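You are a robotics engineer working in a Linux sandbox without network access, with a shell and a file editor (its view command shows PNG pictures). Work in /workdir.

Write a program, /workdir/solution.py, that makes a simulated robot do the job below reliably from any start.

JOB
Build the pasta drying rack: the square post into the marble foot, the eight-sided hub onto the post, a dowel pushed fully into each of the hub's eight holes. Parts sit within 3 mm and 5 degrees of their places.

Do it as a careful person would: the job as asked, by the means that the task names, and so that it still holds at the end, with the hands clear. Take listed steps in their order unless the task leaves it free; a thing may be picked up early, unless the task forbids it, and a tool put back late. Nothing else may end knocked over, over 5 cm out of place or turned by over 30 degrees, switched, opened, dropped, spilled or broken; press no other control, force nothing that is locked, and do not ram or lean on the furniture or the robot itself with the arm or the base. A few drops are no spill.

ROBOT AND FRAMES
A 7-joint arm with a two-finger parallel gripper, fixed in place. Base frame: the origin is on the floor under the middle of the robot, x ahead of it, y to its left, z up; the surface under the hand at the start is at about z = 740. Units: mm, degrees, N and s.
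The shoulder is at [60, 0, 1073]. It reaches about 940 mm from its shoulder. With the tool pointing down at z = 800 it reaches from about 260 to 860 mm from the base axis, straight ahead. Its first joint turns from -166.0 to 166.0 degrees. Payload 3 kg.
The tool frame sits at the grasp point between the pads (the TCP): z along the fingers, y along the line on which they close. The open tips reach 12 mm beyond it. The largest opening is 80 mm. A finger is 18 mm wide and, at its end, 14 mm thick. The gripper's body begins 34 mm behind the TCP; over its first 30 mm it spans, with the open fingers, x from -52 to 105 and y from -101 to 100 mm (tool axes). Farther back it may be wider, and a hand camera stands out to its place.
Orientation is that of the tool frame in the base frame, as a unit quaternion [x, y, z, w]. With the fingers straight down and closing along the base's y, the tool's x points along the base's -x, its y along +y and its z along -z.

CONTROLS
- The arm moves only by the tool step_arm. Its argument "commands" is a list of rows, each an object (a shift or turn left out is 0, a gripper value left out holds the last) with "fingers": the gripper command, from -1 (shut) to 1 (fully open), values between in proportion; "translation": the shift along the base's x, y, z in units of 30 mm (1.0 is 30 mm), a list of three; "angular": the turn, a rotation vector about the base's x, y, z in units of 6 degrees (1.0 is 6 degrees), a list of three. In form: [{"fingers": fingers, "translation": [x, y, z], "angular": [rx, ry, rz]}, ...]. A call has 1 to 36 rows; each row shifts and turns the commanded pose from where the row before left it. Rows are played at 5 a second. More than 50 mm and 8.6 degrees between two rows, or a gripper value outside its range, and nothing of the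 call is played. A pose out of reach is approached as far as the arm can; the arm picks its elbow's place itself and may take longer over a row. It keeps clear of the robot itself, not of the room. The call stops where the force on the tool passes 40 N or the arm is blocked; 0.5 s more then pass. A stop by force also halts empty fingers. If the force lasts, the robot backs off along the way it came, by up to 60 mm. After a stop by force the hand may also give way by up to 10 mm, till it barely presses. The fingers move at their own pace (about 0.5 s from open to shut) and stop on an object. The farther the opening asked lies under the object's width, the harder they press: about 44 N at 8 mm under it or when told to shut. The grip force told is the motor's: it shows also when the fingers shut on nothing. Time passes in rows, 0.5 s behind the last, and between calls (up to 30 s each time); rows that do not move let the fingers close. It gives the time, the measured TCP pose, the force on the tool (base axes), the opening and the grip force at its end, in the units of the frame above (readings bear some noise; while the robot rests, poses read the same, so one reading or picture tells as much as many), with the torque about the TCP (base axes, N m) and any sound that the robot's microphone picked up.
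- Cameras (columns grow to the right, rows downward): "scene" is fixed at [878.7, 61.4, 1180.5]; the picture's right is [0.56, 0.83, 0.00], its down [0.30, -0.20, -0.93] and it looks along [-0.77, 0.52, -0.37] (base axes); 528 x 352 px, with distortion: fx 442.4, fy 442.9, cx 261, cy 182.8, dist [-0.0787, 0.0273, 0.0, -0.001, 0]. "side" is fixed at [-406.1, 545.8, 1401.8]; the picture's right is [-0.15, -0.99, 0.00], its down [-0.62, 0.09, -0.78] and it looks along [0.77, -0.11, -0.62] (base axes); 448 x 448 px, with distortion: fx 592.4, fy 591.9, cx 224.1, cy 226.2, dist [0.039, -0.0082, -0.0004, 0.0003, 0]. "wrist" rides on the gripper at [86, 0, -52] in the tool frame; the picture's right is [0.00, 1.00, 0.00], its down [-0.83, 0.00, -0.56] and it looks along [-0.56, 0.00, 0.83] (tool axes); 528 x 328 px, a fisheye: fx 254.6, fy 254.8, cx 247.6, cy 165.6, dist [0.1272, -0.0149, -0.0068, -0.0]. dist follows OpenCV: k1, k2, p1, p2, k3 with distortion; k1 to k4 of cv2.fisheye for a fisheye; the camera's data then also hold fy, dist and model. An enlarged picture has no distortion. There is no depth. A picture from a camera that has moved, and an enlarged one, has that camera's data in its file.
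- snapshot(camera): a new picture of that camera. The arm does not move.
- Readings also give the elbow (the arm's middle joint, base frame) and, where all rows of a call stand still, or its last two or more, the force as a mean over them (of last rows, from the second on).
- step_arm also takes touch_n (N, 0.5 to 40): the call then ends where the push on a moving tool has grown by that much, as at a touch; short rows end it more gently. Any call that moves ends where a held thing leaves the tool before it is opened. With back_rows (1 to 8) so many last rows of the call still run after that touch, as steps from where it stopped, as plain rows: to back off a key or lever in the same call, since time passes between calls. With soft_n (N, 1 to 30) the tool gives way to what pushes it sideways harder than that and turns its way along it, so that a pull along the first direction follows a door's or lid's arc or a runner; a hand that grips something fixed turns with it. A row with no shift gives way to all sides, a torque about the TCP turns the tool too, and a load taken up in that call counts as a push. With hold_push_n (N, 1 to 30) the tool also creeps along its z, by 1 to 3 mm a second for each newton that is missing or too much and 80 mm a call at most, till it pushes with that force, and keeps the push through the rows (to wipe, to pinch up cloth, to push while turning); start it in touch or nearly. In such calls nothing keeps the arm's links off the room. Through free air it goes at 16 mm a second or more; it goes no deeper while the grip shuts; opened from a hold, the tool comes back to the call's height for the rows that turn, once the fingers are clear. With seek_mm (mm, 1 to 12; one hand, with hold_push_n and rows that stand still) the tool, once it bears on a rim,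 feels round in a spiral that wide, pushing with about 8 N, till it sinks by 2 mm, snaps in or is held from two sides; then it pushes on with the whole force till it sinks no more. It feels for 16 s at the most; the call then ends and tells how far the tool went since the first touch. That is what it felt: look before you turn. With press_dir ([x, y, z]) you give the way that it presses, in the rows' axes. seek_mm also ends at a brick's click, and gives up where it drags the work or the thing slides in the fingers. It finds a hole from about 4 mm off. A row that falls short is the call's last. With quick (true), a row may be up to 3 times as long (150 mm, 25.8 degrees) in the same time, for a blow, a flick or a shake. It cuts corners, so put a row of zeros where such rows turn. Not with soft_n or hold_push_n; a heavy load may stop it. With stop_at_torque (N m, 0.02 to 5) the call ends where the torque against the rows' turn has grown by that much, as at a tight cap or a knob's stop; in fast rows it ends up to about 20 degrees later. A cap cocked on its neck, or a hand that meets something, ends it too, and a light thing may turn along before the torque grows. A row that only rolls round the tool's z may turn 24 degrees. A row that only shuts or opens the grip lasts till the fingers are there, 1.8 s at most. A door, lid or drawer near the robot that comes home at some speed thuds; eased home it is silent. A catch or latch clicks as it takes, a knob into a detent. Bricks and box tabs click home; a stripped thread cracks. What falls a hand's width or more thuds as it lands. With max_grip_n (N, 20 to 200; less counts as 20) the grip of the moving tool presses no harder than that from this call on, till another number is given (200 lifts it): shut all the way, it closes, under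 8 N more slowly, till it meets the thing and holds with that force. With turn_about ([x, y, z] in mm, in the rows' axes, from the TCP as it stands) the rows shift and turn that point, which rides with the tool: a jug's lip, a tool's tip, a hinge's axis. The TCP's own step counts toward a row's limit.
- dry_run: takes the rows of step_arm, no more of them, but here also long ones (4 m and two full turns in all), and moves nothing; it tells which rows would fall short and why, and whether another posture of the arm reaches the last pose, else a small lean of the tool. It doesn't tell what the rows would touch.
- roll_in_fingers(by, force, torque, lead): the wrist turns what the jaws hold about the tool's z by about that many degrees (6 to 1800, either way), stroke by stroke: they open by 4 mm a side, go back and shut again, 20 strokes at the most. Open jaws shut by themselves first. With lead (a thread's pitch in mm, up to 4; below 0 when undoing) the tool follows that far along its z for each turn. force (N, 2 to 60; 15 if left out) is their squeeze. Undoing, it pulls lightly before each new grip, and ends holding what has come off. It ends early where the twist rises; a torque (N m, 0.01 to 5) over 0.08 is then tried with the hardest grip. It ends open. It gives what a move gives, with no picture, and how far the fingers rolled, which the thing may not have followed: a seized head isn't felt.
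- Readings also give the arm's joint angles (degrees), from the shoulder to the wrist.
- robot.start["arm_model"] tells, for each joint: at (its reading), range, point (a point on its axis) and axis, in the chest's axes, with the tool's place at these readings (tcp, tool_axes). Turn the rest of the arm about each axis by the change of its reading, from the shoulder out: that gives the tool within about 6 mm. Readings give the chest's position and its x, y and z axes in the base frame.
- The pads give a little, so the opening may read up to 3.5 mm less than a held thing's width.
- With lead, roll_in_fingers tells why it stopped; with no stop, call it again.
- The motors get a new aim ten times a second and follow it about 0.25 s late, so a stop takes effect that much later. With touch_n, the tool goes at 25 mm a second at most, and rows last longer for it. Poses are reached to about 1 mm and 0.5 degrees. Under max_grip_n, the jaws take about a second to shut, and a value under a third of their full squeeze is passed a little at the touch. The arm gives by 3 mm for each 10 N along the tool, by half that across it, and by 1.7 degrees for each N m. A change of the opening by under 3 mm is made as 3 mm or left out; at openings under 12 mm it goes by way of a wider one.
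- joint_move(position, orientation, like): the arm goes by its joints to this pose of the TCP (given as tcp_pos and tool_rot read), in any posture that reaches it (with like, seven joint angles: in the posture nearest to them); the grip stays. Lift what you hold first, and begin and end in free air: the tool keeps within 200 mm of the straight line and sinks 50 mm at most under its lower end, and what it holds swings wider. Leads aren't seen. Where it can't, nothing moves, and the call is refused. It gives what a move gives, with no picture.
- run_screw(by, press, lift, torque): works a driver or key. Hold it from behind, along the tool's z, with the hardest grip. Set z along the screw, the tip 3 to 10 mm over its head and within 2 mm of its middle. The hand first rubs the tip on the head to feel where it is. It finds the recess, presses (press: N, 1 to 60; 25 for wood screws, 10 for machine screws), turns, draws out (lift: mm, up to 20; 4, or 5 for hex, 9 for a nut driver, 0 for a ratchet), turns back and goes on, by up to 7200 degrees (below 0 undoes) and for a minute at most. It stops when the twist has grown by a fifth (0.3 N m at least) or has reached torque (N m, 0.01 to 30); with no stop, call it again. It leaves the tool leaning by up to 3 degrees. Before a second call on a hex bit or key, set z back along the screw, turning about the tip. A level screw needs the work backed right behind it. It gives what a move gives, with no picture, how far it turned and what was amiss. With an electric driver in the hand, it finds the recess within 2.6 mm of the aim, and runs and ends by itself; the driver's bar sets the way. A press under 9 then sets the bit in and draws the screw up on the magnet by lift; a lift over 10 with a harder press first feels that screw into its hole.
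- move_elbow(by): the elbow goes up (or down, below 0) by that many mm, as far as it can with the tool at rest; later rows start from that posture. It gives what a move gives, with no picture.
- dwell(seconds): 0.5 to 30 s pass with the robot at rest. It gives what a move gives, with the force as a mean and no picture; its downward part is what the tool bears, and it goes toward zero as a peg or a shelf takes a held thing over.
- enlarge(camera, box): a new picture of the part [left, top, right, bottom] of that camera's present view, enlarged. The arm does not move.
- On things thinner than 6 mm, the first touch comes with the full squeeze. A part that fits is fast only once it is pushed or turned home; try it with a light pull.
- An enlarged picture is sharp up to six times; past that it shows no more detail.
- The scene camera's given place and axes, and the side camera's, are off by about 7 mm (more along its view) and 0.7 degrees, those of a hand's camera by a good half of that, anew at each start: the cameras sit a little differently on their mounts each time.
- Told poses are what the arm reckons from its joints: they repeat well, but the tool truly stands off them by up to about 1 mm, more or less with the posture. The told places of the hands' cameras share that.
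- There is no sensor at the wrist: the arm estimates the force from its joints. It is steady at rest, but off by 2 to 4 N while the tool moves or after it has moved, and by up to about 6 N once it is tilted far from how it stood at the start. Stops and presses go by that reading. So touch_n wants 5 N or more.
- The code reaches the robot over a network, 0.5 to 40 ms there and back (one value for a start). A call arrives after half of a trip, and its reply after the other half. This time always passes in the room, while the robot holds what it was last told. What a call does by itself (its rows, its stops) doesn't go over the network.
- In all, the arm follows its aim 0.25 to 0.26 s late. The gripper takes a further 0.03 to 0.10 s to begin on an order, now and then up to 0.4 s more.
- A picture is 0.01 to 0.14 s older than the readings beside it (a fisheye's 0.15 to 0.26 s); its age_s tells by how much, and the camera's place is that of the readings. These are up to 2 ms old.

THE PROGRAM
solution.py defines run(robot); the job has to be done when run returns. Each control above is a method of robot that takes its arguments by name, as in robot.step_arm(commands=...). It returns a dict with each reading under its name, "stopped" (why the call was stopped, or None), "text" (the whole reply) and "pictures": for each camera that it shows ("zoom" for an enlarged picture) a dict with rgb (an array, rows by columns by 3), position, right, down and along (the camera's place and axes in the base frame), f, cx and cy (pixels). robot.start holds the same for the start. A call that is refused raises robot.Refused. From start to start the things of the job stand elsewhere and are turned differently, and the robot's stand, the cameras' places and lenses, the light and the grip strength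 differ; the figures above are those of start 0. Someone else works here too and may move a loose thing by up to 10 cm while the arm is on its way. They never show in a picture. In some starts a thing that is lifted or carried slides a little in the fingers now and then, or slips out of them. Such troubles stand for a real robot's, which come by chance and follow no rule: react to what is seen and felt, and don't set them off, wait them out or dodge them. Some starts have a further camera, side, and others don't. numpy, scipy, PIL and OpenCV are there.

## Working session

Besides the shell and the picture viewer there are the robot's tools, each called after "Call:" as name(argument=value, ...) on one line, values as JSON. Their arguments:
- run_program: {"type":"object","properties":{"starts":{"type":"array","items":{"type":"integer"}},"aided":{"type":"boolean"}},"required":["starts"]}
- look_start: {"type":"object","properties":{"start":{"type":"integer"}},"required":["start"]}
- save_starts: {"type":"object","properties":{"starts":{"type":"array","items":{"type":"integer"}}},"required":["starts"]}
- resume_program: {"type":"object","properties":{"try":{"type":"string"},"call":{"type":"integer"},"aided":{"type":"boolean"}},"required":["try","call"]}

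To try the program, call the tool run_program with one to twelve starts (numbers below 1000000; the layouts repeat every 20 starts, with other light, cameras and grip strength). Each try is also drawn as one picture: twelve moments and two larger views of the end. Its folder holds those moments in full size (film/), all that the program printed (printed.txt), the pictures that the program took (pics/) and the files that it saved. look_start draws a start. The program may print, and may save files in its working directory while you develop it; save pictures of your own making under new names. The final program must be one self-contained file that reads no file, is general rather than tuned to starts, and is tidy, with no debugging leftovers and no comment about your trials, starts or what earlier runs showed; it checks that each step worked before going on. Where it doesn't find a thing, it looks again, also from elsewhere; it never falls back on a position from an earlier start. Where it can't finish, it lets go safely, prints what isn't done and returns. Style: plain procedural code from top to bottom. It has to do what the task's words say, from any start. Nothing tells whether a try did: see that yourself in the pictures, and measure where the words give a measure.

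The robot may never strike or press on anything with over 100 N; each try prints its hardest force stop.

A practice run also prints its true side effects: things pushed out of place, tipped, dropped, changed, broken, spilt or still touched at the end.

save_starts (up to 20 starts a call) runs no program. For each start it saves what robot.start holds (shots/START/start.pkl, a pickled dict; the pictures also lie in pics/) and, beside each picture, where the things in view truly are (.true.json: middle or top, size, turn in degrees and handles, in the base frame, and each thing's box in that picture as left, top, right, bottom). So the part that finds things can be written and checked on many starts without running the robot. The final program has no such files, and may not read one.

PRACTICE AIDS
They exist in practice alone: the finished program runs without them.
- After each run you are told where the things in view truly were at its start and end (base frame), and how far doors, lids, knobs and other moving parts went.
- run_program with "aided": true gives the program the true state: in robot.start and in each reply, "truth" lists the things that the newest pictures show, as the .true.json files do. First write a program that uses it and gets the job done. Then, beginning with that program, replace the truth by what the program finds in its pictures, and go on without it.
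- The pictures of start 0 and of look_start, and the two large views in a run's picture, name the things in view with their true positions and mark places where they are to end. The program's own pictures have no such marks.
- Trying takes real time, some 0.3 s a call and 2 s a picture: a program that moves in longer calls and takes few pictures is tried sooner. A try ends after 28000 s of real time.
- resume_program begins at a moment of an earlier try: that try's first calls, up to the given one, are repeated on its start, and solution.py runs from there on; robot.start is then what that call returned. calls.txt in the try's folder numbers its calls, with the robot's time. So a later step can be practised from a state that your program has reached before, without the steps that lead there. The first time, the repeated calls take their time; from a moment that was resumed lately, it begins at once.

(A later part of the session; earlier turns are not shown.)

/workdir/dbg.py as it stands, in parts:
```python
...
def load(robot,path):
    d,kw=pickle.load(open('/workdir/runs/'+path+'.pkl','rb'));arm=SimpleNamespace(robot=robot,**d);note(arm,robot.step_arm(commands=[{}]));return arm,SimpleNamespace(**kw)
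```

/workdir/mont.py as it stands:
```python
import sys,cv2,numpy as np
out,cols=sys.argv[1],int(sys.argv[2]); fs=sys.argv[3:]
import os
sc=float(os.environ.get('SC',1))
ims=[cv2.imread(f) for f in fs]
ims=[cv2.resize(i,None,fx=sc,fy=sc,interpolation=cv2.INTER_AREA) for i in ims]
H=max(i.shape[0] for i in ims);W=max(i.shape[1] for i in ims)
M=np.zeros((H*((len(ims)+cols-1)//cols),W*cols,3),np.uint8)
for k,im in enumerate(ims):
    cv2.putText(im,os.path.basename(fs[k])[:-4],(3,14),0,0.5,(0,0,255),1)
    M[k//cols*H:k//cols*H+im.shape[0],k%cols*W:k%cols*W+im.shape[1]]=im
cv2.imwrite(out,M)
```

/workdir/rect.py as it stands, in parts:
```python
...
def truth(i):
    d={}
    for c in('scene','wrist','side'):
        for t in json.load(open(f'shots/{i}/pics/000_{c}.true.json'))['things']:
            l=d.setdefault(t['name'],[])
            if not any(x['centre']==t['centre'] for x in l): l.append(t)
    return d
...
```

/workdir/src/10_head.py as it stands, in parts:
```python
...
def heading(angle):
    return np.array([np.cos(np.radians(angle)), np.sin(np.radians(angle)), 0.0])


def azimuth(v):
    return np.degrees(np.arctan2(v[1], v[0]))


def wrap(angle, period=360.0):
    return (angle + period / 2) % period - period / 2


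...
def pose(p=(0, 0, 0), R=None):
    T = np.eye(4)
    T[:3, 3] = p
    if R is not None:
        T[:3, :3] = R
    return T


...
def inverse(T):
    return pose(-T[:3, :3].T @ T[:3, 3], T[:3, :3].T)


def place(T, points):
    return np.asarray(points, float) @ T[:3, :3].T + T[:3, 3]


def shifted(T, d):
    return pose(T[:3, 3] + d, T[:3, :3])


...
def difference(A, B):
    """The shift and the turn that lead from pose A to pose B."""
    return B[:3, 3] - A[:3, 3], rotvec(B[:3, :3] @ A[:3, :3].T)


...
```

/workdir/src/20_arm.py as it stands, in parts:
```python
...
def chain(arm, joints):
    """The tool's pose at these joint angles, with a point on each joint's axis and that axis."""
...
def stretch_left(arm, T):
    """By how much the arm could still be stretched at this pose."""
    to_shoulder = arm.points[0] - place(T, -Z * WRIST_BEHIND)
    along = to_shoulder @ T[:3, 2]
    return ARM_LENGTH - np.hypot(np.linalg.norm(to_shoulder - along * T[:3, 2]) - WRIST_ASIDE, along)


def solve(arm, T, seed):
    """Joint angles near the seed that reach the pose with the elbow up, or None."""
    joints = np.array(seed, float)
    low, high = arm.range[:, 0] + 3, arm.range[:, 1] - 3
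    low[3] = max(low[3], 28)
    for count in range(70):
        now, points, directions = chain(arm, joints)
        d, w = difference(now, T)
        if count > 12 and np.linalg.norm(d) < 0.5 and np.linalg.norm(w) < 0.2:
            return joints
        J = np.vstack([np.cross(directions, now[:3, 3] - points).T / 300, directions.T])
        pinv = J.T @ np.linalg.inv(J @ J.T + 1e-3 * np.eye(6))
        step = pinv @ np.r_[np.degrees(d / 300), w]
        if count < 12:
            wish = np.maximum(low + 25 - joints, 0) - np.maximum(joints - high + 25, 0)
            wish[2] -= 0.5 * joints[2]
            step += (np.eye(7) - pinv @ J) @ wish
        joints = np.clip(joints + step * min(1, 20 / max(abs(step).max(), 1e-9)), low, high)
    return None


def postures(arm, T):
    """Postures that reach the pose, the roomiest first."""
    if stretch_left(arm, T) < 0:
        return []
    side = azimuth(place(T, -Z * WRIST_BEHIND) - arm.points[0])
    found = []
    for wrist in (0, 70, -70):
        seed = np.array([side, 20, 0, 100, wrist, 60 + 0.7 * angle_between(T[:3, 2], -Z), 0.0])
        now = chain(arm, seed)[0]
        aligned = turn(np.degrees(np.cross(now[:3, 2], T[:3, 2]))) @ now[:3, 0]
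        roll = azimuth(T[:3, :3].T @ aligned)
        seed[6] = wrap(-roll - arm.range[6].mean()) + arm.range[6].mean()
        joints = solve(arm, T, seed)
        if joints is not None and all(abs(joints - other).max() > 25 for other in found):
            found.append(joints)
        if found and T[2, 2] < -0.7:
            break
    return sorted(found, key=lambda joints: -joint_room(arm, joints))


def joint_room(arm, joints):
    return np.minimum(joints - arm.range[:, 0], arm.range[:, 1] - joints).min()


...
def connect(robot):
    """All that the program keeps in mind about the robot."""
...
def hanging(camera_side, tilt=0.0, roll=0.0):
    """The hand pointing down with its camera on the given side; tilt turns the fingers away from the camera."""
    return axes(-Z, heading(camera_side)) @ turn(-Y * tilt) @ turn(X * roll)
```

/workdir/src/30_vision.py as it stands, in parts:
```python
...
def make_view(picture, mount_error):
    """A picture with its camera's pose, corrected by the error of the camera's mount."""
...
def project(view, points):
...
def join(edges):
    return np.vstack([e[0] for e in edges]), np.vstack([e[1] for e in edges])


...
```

Call:
resume_program(try="010_start0", call=131, aided=true)

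```text
start 0: the program ran to its end; ended at 277 s after 86 calls; force stops 0; side effects: pasta dowel is still touched; picture: runs/012_start0/film.png
truly, at the start (base frame, mm): marble foot middle [235.0, 616.0, 767.0], turned -130.0 degrees; square post middle [430.0, 653.0, 752.0], turned -49.0 degrees; eight-sided hub middle [97.0, 537.0, 779.0], turned 43.0 degrees; dowel middle [259.0, 375.0, 758.0], turned 38.0 degrees; dowel middle [286.0, 395.0, 758.0], turned 38.0 degrees; dowel middle [313.0, 416.0, 758.0], turned 38.0 degrees; dowel middle [340.0, 437.0, 758.0], turned 38.0 degrees; dowel middle [367.0, 458.0, 758.0], turned 38.0 degrees; dowel middle [394.0, 479.0, 758.0], turned 38.0 degrees; dowel middle [421.0, 499.0, 758.0], turned 38.0 degrees; dowel middle [448.0, 520.0, 758.0], turned 38.0 degrees; dowel rest middle [354.0, 448.0, 749.0], turned -52.0 degrees; whey pan middle [474.0, 290.0, 751.0], turned 45.0 degrees
truly, at the end (base frame, mm): marble foot middle [234.0, 615.0, 767.0], turned -129.0 degrees; square post middle [234.0, 615.0, 866.0], turned 141.0 degrees; eight-sided hub middle [234.0, 615.0, 997.0], turned 51.0 degrees; dowel middle [259.0, 374.0, 758.0], turned 38.0 degrees; dowel middle [286.0, 395.0, 758.0], turned 38.0 degrees; dowel middle [313.0, 416.0, 758.0], turned 38.0 degrees; dowel middle [340.0, 437.0, 758.0], turned 38.0 degrees; dowel middle [222.0, 744.0, 997.0], turned 11.0 degrees; dowel middle [394.0, 478.0, 758.0], turned 38.0 degrees; dowel middle [421.0, 499.0, 758.0], turned 38.0 degrees; dowel middle [448.0, 520.0, 758.0], turned 38.0 degrees; spice box middle [208.0, 824.0, 749.0], turned -45.0 degrees; brown mailer right back ear middle [72.0, 806.0, 741.0], turned to 0.0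 degrees (shut 90.0, open 0.0); brown mailer right lid wing middle [126.0, 878.0, 741.0], turned to 0.0 degrees (shut 90.0, open 0.0); brown mailer right inner wall middle [61.0, 695.0, 741.0], turned to 0.0 degrees (shut 90.0, open 0.0); brown mailer right wall top middle [38.0, 717.0, 741.0], turned to 0.0 degrees (shut 90.0, open 0.0)
truly, parts that move: brown mailer right inner wall turns from 90 (shut) to 0 (open) degrees: 0 at the start, 0 to 0 on the way, 0 at the end; brown mailer right wall top turns from 90 (shut) to 0 (open) degrees: 0 at the start, 0 to 0 on the way, 0 at the end; brown mailer right back ear turns from 90 (shut) to 0 (open) degrees: 0 at the start, 0 to 0 on the way, 0 at the end; brown mailer right outer wall turns from 90 (shut) to 0 (open) degrees: -0 at the start, -0 to -0 on the way, -0 at the end; brown mailer right lid wing turns from 90 (shut) to 0 (open) degrees: 0 at the start, 0 to 0 on the way, 0 at the end
0 1 start side 0.6 up 1.2 -1:-0.2/-0.2 2:0.9/-0.6 5:-0.1/-0.9 8:-0.4/-0.8 10:0.2/-0.9 14:0.1/-0.4 [([235.0, 613.0, 997.0], 50.0, 1)]
0 -1 start side 1.0 up -0.9 -1:-0.4/-1.5 2:-0.1/-0.9 5:0.4/0.3 6:5.5/0.7 [([236.0, 610.0, 997.0], 50.0, 1)]
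0 2 start side 1.4 up 1.8 -1:-0.6/-0.4 1:0.0/-0.2 4:1.0/-0.1 8:0.2/-1.8 11:0.6/-1.5 14:1.4/-0.5 [([234.0, 613.0, 997.0], 50.0, 2)]
0 -2 start side 1.9 up -2.5 -1:0.8/-1.2 2:-1.0/-1.2 3:3.9/-0.2 6:5.2/-0.9 [([236.0, 608.0, 998.0], 50.0, 2)]
2 0 start side 4.1 up -0.2 -2:0.2/-0.9 1:-0.6/-0.8 3:2.7/-1.2 6:5.7/0.4 [([236.0, 608.0, 998.0], 50.0, 2)]
-2 0 start side 0.8 up -0.2 -1:0.1/-0.1 1:-0.9/0.2 5:0.6/0.3 6:4.6/1.5 [([235.0, 611.0, 997.0], 50.0, 1)]
0 3 start side 3.1 up 3.1 -1:0.1/-0.5 1:0.8/-1.1 4:0.7/-0.2 7:3.4/-0.1 11:1.0/-0.5 14:1.3/-0.2 [([233.0, 612.0, 997.0], 51.0, 2)]
0 -3 start side 4.1 up -2.9 -2:-0.3/-0.4 2:1.3/-0.6 4:5.7/0.0 [([234.0, 611.0, 997.0], 51.0, 1)]
3 0 start side 7.2 up -0.4 -2:0.4/-0.4 1:0.2/-0.7 3:3.9/-0.1 5:6.6/0.0 [([234.0, 609.0, 998.0], 51.0, 2)]
-3 0 start side 1.5 up -0.4 -2:0.8/-0.7 1:1.8/0.6 4:3.6/0.6 6:7.7/1.9 [([234.0, 610.0, 997.0], 51.0, 1)]
t: 277.2
tcp_pos: [223.1, 742.3, 1002.1]
tool_rot: [0.669, 0.723, 0.118, -0.127]
wrist_force: [0.8, -1.7, -0.5]
torque: [0.33, -0.11, -0.08]
opening: 10.8
grip_force: 44.0
joint angles: [69.3, 32.5, 9.2, 88.9, 1.9, 40.0, -199.5]
elbow: [132.2, 228.0, 1295.9]
joints allow a turn about the tool's z of: [340.0, -30.0]
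chest position: [-0.2, -0.3, 1073.0]
chest axes: [[1.0, 0.0, 0.0], [0.0, 1.0, 0.0], [0.0, 0.0, 1.0]]
```

```bash
cd /workdir; cat > lib.py <<'E'
import glob
exec(''.join(open(f).read() for f in sorted(glob.glob('/workdir/src/[1-8]*.py')))+open('/workdir/dbg.py').read())
E
cat > t1.py <<'E'
from lib import *
from rect import truth
import json
for i in range(20):
    st=pickle.load(open(f'shots/{i}/start.pkl','rb'));arm=connect(SimpleNamespace(start=st));t=truth(i)
    sh=arm.points[0]
    def ra(p): p=np.array(p)-sh;return '%4.0f/%3.0f'%(np.hypot(p[0],p[1]),azimuth(p))
    f=t['marble foot'][0]
    print(i,'tcp',ra(arm.tcp[:3,3]),round(arm.tcp[2,3]),'cam',round(azimuth(arm.tcp[:3,0])),'foot',ra(f['centre']),'hole off radial %.0f'%wrap(f['yaw']-azimuth(np.array(f['centre'])-sh),45),'post',ra(t['square post'][0]['centre']),'hub',ra(t['eight-sided hub'][0]['centre']) if 'eight-sided hub' in t else None,'dowels',ra(np.mean([d['centre'] for d in t['dowel']],0)),'cy',round(arm.lens.centre[1]),round(arm.lens.focal[1]),arm.lens.size,arm.mount[:3,3])
st=pickle.load(open(f'shots/0/start.pkl','rb'));arm=connect(SimpleNamespace(start=st))
print(arm.points,arm.axes,arm.tool)
E
python3 t1.py; python3 mont.py tmp/a.png 3 runs/010_start0/pics/161_side.png runs/010_start0/pics/164_scene.png runs/010_start0/pics/208_side.png runs/009_start0/film/*0[4-6]*
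```

```text
0 tcp  417/ 68 1074 cam 180 foot  641/ 74 hole off radial 21 post  751/ 60 hub  539/ 86 dowels  535/ 57 cy 166 255 [528 328] [ 86.9   -0.38 -51.93]
1 tcp  498/  5 1046 cam 180 foot  700/ 56 hole off radial -14 post  828/ 52 hub  553/ 64 dowels  622/ 37 cy 166 255 [528 328] [ 86.4   0.4 -51.9]
2 tcp  522/ 53 1001 cam 180 foot  687/ 72 hole off radial 10 post  808/ 66 hub  592/ 86 dowels  546/ 55 cy 166 255 [528 328] [ 86.5   0.8 -51.8]
3 tcp  397/ 27 1082 cam 180 foot  658/ 72 hole off radial 9 post  789/ 63 hub  483/ 71 dowels  549/ 52 cy 166 255 [528 328] [ 86.4    0.9  -51.83]
4 tcp  366/ 69 1067 cam 180 foot  647/ 68 hole off radial -9 post  734/ 53 hub  459/ 65 dowels  544/ 44 cy 166 255 [528 328] [ 85.9   0.3 -51.7]
5 tcp  432/ 30 1024 cam -180 foot  664/ 72 hole off radial 17 post  802/ 64 hub  481/ 67 dowels  577/ 48 cy 166 255 [528 328] [ 85.9   -0.13 -51.9 ]
6 tcp  481/ 42 1053 cam 180 foot  624/ 60 hole off radial -20 post  781/ 52 hub  487/ 71 dowels  542/ 40 cy 166 255 [528 328] [ 86.    -0.78 -52.1 ]
7 tcp  426/ 11 1001 cam 180 foot  676/ 67 hole off radial 17 post  778/ 57 hub  531/ 74 dowels  555/ 51 cy 166 255 [528 328] [ 85.8   0.2 -52.1]
8 tcp  428/ 96 1017 cam 180 foot  559/ 62 hole off radial -10 post  667/ 52 hub  414/ 77 dowels  478/ 38 cy 166 255 [528 328] [ 86.7   0.5 -51.8]
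9 tcp  527/ 59 1063 cam 180 foot  715/ 63 hole off radial -18 post  848/ 56 hub  597/ 75 dowels  619/ 49 cy 166 255 [528 328] [ 86.8   0.6 -52.1]
10 tcp  426/ 66 1094 cam -180 foot  616/ 66 hole off radial 22 post  743/ 60 hub  471/ 73 dowels  508/ 49 cy 166 255 [528 328] [ 86.    -0.53 -51.97]
11 tcp  432/ 29 995 cam 180 foot  587/ 78 hole off radial 17 post  730/ 67 hub  443/ 85 dowels  484/ 54 cy 166 255 [528 328] [ 86.2    0.4  -52.17]
12 tcp  532/ 66 1054 cam 180 foot  695/ 73 hole off radial -1 post  813/ 67 hub  522/ 77 dowels  560/ 56 cy 166 255 [528 328] [ 86.1  -0.5 -52. ]
13 tcp  433/ 30 1086 cam 180 foot  720/ 63 hole off radial -13 post  845/ 57 hub  568/ 73 dowels  599/ 46 cy 166 255 [528 328] [ 85.7  -0.1 -51.9]
14 tcp  541/ 77 988 cam -180 foot  682/ 69 hole off radial 16 post  794/ 59 hub  537/ 74 dowels  580/ 49 cy 166 255 [528 328] [ 85.7    0.57 -52.  ]
15 tcp  478/ 23 1081 cam 180 foot  731/ 67 hole off radial -12 post  865/ 62 hub  580/ 74 dowels  627/ 49 cy 166 255 [528 328] [ 87.     0.43 -51.8 ]
16 tcp  439/ 42 1094 cam 180 foot  625/ 71 hole off radial -6 post  741/ 60 hub  452/ 76 dowels  502/ 50 cy 166 255 [528 328] [ 86.1  -0.5 -51.8]
17 tcp  426/ 10 1084 cam 180 foot  613/ 65 hole off radial 19 post  782/ 57 hub  511/ 78 dowels  583/ 44 cy 166 255 [528 328] [ 85.5   0.1 -52.2]
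18 tcp  500/104 1040 cam -180 foot  740/ 67 hole off radial 18 post  834/ 59 hub  556/ 67 dowels  629/ 51 cy 166 255 [528 328] [ 86.9   -0.22 -51.7 ]
19 tcp  467/ 96 1087 cam 180 foot  704/ 60 hole off radial -18 post  826/ 51 hub  528/ 62 dowels  600/ 43 cy 166 255 [528 328] [ 86.3  -0.8 -51.9]
[[  59.8    -0.28 1073.  ]
 [  59.8    -0.28 1073.  ]
 [  12.45 -112.89 1364.4 ]
 [  41.52  -42.58 1396.3 ]
 [ 185.68  304.17 1281.4 ]
 [ 185.68  304.17 1281.4 ]
 [ 219.35  385.29 1174.2 ]] [[ 0.    0.    1.  ]
 [-0.92  0.39  0.  ]
 [-0.15 -0.36  0.92]
 [-0.92  0.38 -0.  ]
 [ 0.34  0.81 -0.49]
 [-0.92  0.38  0.  ]
 [-0.   -0.   -1.  ]] [[  -1.      0.     -0.    219.15]
 [   0.      1.     -0.    385.09]
 [   0.     -0.     -1.   1074.2 ]
 [   0.      0.      0.      1.  ]]
```

View /workdir/tmp/a.png

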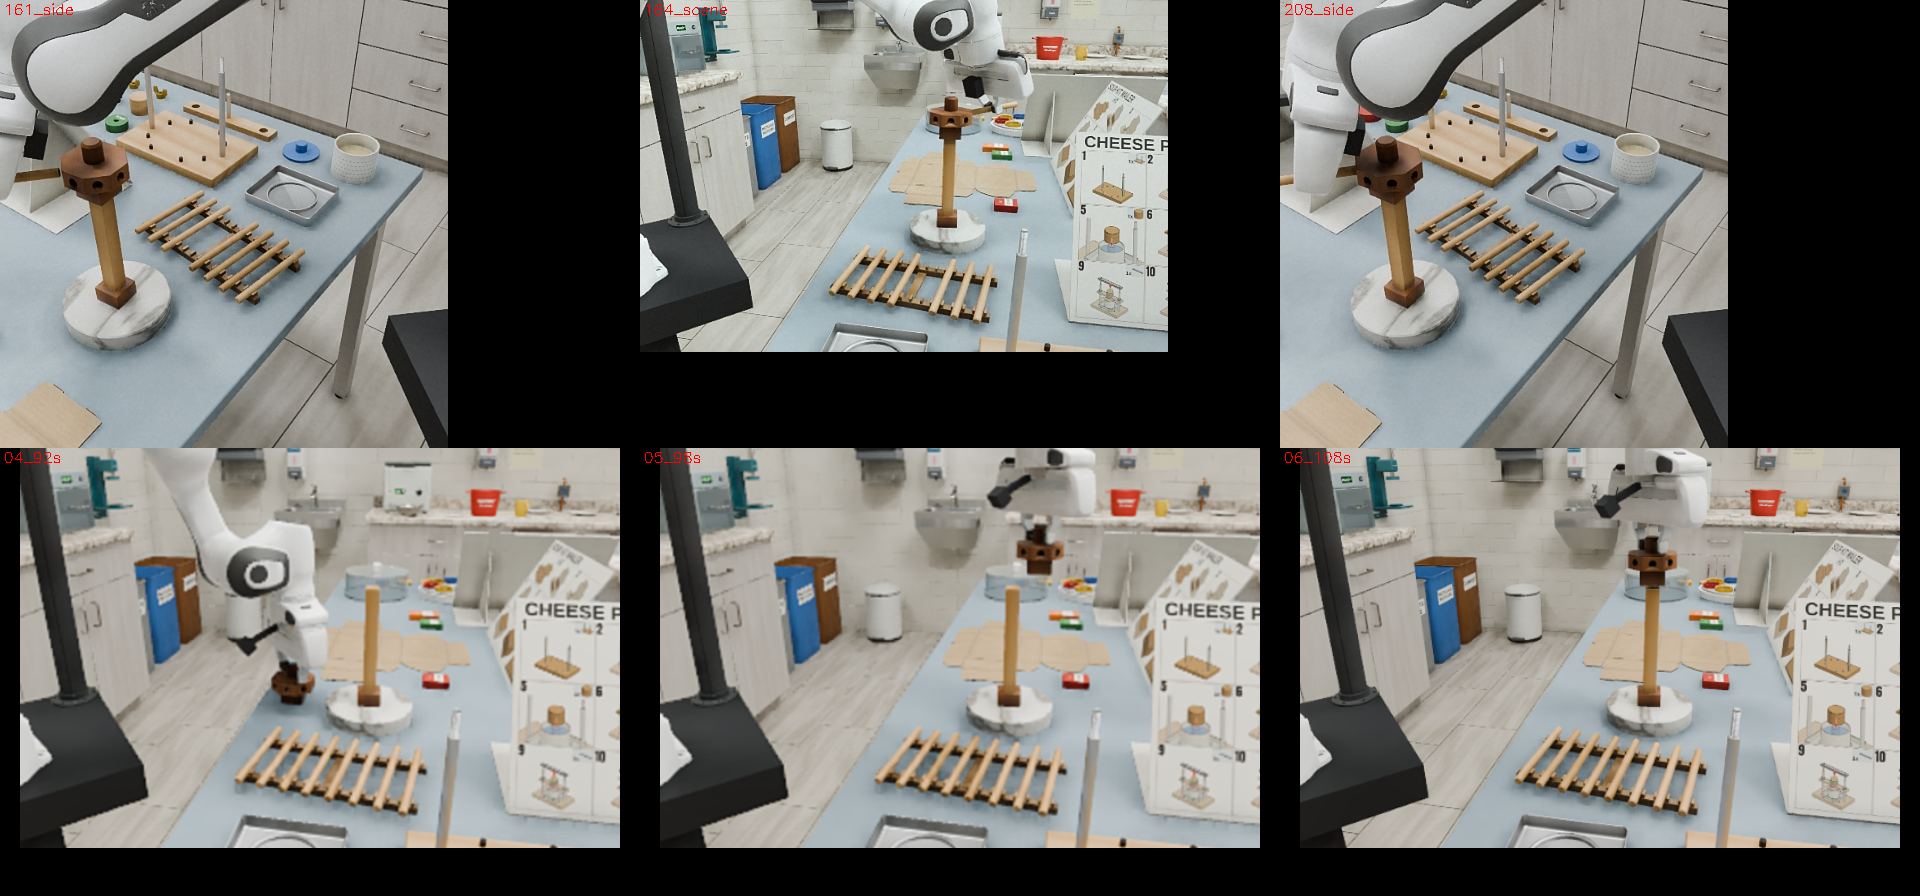

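```bash
cd /workdir; python3 - <<'E'
import re
s=open('src/20_arm.py').read()
a=s.index('def solve(');b=s.index('def postures(')
s=s[:a]+'''def solve(arm, T, seed):
    """Joint angles near the seed that reach the pose with the elbow up, or None."""
    if stretch_left(arm, T) < 0:
        return None
    joints = np.array(seed, float)
    low, high = arm.range[:, 0] + 3, arm.range[:, 1] - 3
    low[3] = max(low[3], 28)
    for count in range(40):
        now, points, directions = chain(arm, joints)
        d, w = difference(now, T)
        if count > 8 and np.linalg.norm(d) < 0.5 and np.linalg.norm(w) < 0.2:
            return joints
        J = np.vstack([np.cross(directions, now[:3, 3] - points).T / 300, directions.T])
        wish = np.maximum(low + 15 - joints, 0) - np.maximum(joints - high + 15, 0)
        wish[2] -= 0.2 * joints[2]
        free = np.ones(7)
        for _ in range(2):
            pinv = (J * free).T @ np.linalg.inv(J * free @ J.T + 3e-4 * np.eye(6))
            step = pinv @ np.r_[np.degrees(d / 300), w] + (count < 8) * (np.eye(7) - pinv @ J) @ (wish * free)
            free = free * ((joints > low) | (step > 0)) * ((joints < high) | (step < 0))
        joints = np.clip(joints + step * min(1, 20 / max(abs(step).max(), 1e-9)), low, high)
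    return None


'''+s[b:]
s=s.replace('''    if stretch_left(arm, T) < 0:
        return []
    side =''','''    side =''')
open('src/20_arm.py','w').write(s)
E
cat > t2.py <<'E'
from lib import *
from rect import truth
import time
t0=time.time()
for i in range(20):
    st=pickle.load(open(f'shots/{i}/start.pkl','rb'));arm=connect(SimpleNamespace(start=st));t=truth(i)
    f=t['marble foot'][0];c=np.r_[f['centre'][:2],998];rad=azimuth(c-arm.points[0])
    line='%2d r%3.0f'%(i,np.hypot(*(c-arm.points[0])[:2]))
    for off in sorted(wrap(f['yaw']+45*k-rad) for k in range(8)):
        res=[]
        for pitch,grip in((20,83),(26,88),(30,93)):
            out=heading(rad+off);R=hanging(rad+off,-pitch)
            T=pose(c+out*(40+6+grip)+Z*3,R)
            q=postures(arm,T)
            if not q: res.append('--');continue
            qs=[q[0]]+[solve(arm,shifted(T,d),q[0]) for d in(-out*34,Z*75-out*80+np.cross(Z,out)*40,Z*75-out*80-np.cross(Z,out)*40)]
            res.append('xx' if any(x is None for x in qs) else '%.0f/%.0f/%.0f'%(min(joint_room(arm,x) for x in qs),q[0][2],stretch_left(arm,T)))
        if res[0] in('--','xx') or float(res[0].split('/')[0])<14 or float(res[0].split('/')[2])<25: line+='  [%.0f: %s]'%(off,' '.join(res))
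    print(line)
print(time.time()-t0)
E
python3 t2.py
```

```text
 0 r641  [21: 4/11/100 3/15/113 3/18/119]  [66: 13/-3/130 18/2/138 21/4/142]
 1 r700  [31: 3/24/46 3/30/59 3/34/64]
 2 r687  [10: 13/1/51 12/3/65 11/4/71]  [55: 5/-16/75 8/-7/85 11/-4/90]
 3 r658  [54: 4/-17/102 8/-7/112 11/-3/118]
 4 r647  [36: 3/35/102 3/42/114 3/45/120]
 5 r664  [17: 7/8/76 6/10/89 5/13/96]  [62: 10/-6/104 14/-1/113 17/2/117]
 6 r624  [25: 3/15/118 3/23/131 3/28/138]
 7 r676  [17: 8/7/64 7/9/77 6/11/84]  [62: 9/-7/92 13/-2/101 16/1/105]
 8 r559  [35: 3/44/188 5/52/200 8/56/206]
 9 r715  [27: 3/15/29 3/21/42 4/24/48]
10 r616  [22: 3/13/124 3/17/138 3/22/144]
11 r587  [17: 3/9/152 3/12/166 3/16/172]  [62: 11/-3/179 17/2/189 22/4/193]
12 r695  [44: 3/50/59 3/54/70 4/-20/76]
13 r720  [-13: 41/-1/19 43/-1/32 44/-2/38]  [32: 3/24/27 3/30/39 3/34/45]
14 r682  [16: 9/6/58 7/9/71 7/11/77]  [61: 8/-8/85 12/-3/94 15/1/99]
15 r731  [-147: xx xx xx]  [-12: 38/-1/8 42/-1/22 43/-2/28]  [33: 3/25/16 3/30/28 3/34/34]  [123: xx xx xx]
16 r625  [39: 3/42/124 3/47/136 4/51/142]
17 r613  [19: 3/10/127 3/14/140 3/17/147]  [64: 12/-3/155 17/2/164 22/4/169]
18 r740  [-162: xx xx xx]  [-117: xx xx xx]  [-27: 34/-2/5 44/-2/17 45/-3/23]  [18: 8/6/1 7/8/14 7/10/20]  [63: 7/-7/30 11/-4/39 13/-1/43]  [108: xx xx xx]  [153: xx xx xx]
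19 r704  [27: 3/17/40 3/22/53 4/26/59]
4.9898247718811035
```

```bash
cd /workdir; cat > t3.py <<'E'
from lib import *
from rect import truth
import json,itertools
def pic(path):
    d=json.load(open(path+'.json'));d['rgb']=cv2.imread(path+'.png')[...,::-1].copy();return d
for i in range(20):
    st=pickle.load(open(f'shots/{i}/start.pkl','rb'));arm=connect(SimpleNamespace(start=st));t=truth(i);c=st['pictures']['scene']
    p,a=np.array(c['position']),np.array(c['along']);f=np.array(t['marble foot'][0]['centre'])
    print(i,p,[round(azimuth(p+a*(z-p[2])/a[2]-arm.points[0])) for z in(740,800,860)],round(azimuth(f-arm.points[0])))
print(json.load(open('runs/010_start0/pics/126_zoom.json')))
d,kw=pickle.load(open('runs/010_start0/s.pkl','rb'));arm=SimpleNamespace(**d)
ims=[]
for path,op in(('runs/010_start0/pics/126_zoom',22),('runs/010_start0/pics/163_wrist',10.8),('runs/010_start0/pics/147_zoom',10.8),('shots/0/pics/000_wrist',80)):
    P=pic(path)
    if 'position' not in P: print(P.keys())
    v=make_view(P,arm.mount_error);tcp=v.told@inverse(arm.mount)
    im=cv2.resize(P['rgb'][...,::-1],None,fx=2,fy=2)
    for lo,hi in(([-9,0,-8],[9,14,12]),([-10,2,-22],[10,19,-8]),([-11,5,-35],[11,26,-22])):
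        for s in(1,-1):
            C=np.array(list(itertools.product(*zip(lo,hi))),float);C[:,1]=(C[:,1]+op/2)*s
            U=(project(v,place(tcp,C))+.25)*2
            for a,b in itertools.combinations(range(8),2):
                if (C[a]!=C[b]).sum()==1: cv2.line(im,tuple(U[a].astype(int)),tuple(U[b].astype(int)),(0,255,0),1)
    ims.append(im[-500:])
cv2.imwrite('tmp/a.png',np.vstack([np.hstack(ims[:2]),np.hstack(ims[2:])]))
E
python3 t3.py
```

```text
0 [ 878.7   61.4 1180.5] [99, 89, 75] 74
1 [1251.7   75.7 1096. ] [109, 83, 53] 56
2 [  46.1 1264.  1056.7] [-10, 35, 65] 72
3 [ 994.6  111.5 1214.5] [98, 86, 71] 72
4 [ 657.8 1114.  1080.7] [-57, 39, 54] 68
5 [ 759.1 1057.2 1267.3] [66, 63, 61] 72
6 [-303.8  798.8 1134.5] [4, 16, 34] 60
7 [1023.1  -26.6 1195.3] [101, 88, 71] 67
8 [ -25.9 1072.6 1101.6] [-28, 0, 41] 62
9 [-189.6 1002.  1217.6] [22, 36, 51] 63
10 [ 500.4 -328.8 1100.8] [90, 84, 75] 66
11 [ -19.3 1111.2 1258.3] [60, 69, 76] 78
12 [ 949.6  149.5 1104.6] [107, 93, 74] 73
13 [-440.4 1149.5 1390.2] [19, 31, 45] 63
14 [ 457.5 -265.1 1159.9] [83, 78, 71] 69
15 [ 760.8 -289.8 1083.7] [96, 89, 76] 67
16 [-378.5  826.2 1199.2] [19, 34, 52] 71
17 [-486.7 1091.9 1306.3] [6, 19, 37] 65
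18 [ 491.9 -241.7 1127. ] [86, 81, 73] 67
19 [ 844.8  -90.2 1261.1] [80, 72, 62] 60
{'position': [878.7, 61.4, 1180.5], 'right': [0.5551, 0.8318, 0.0], 'down': [0.3048, -0.2034, -0.9305], 'along': [-0.774, 0.5164, -0.3664], 'f': 3036.6, 'cx': -95.0, 'cy': 682.1, 'age_s': 0.042}
```

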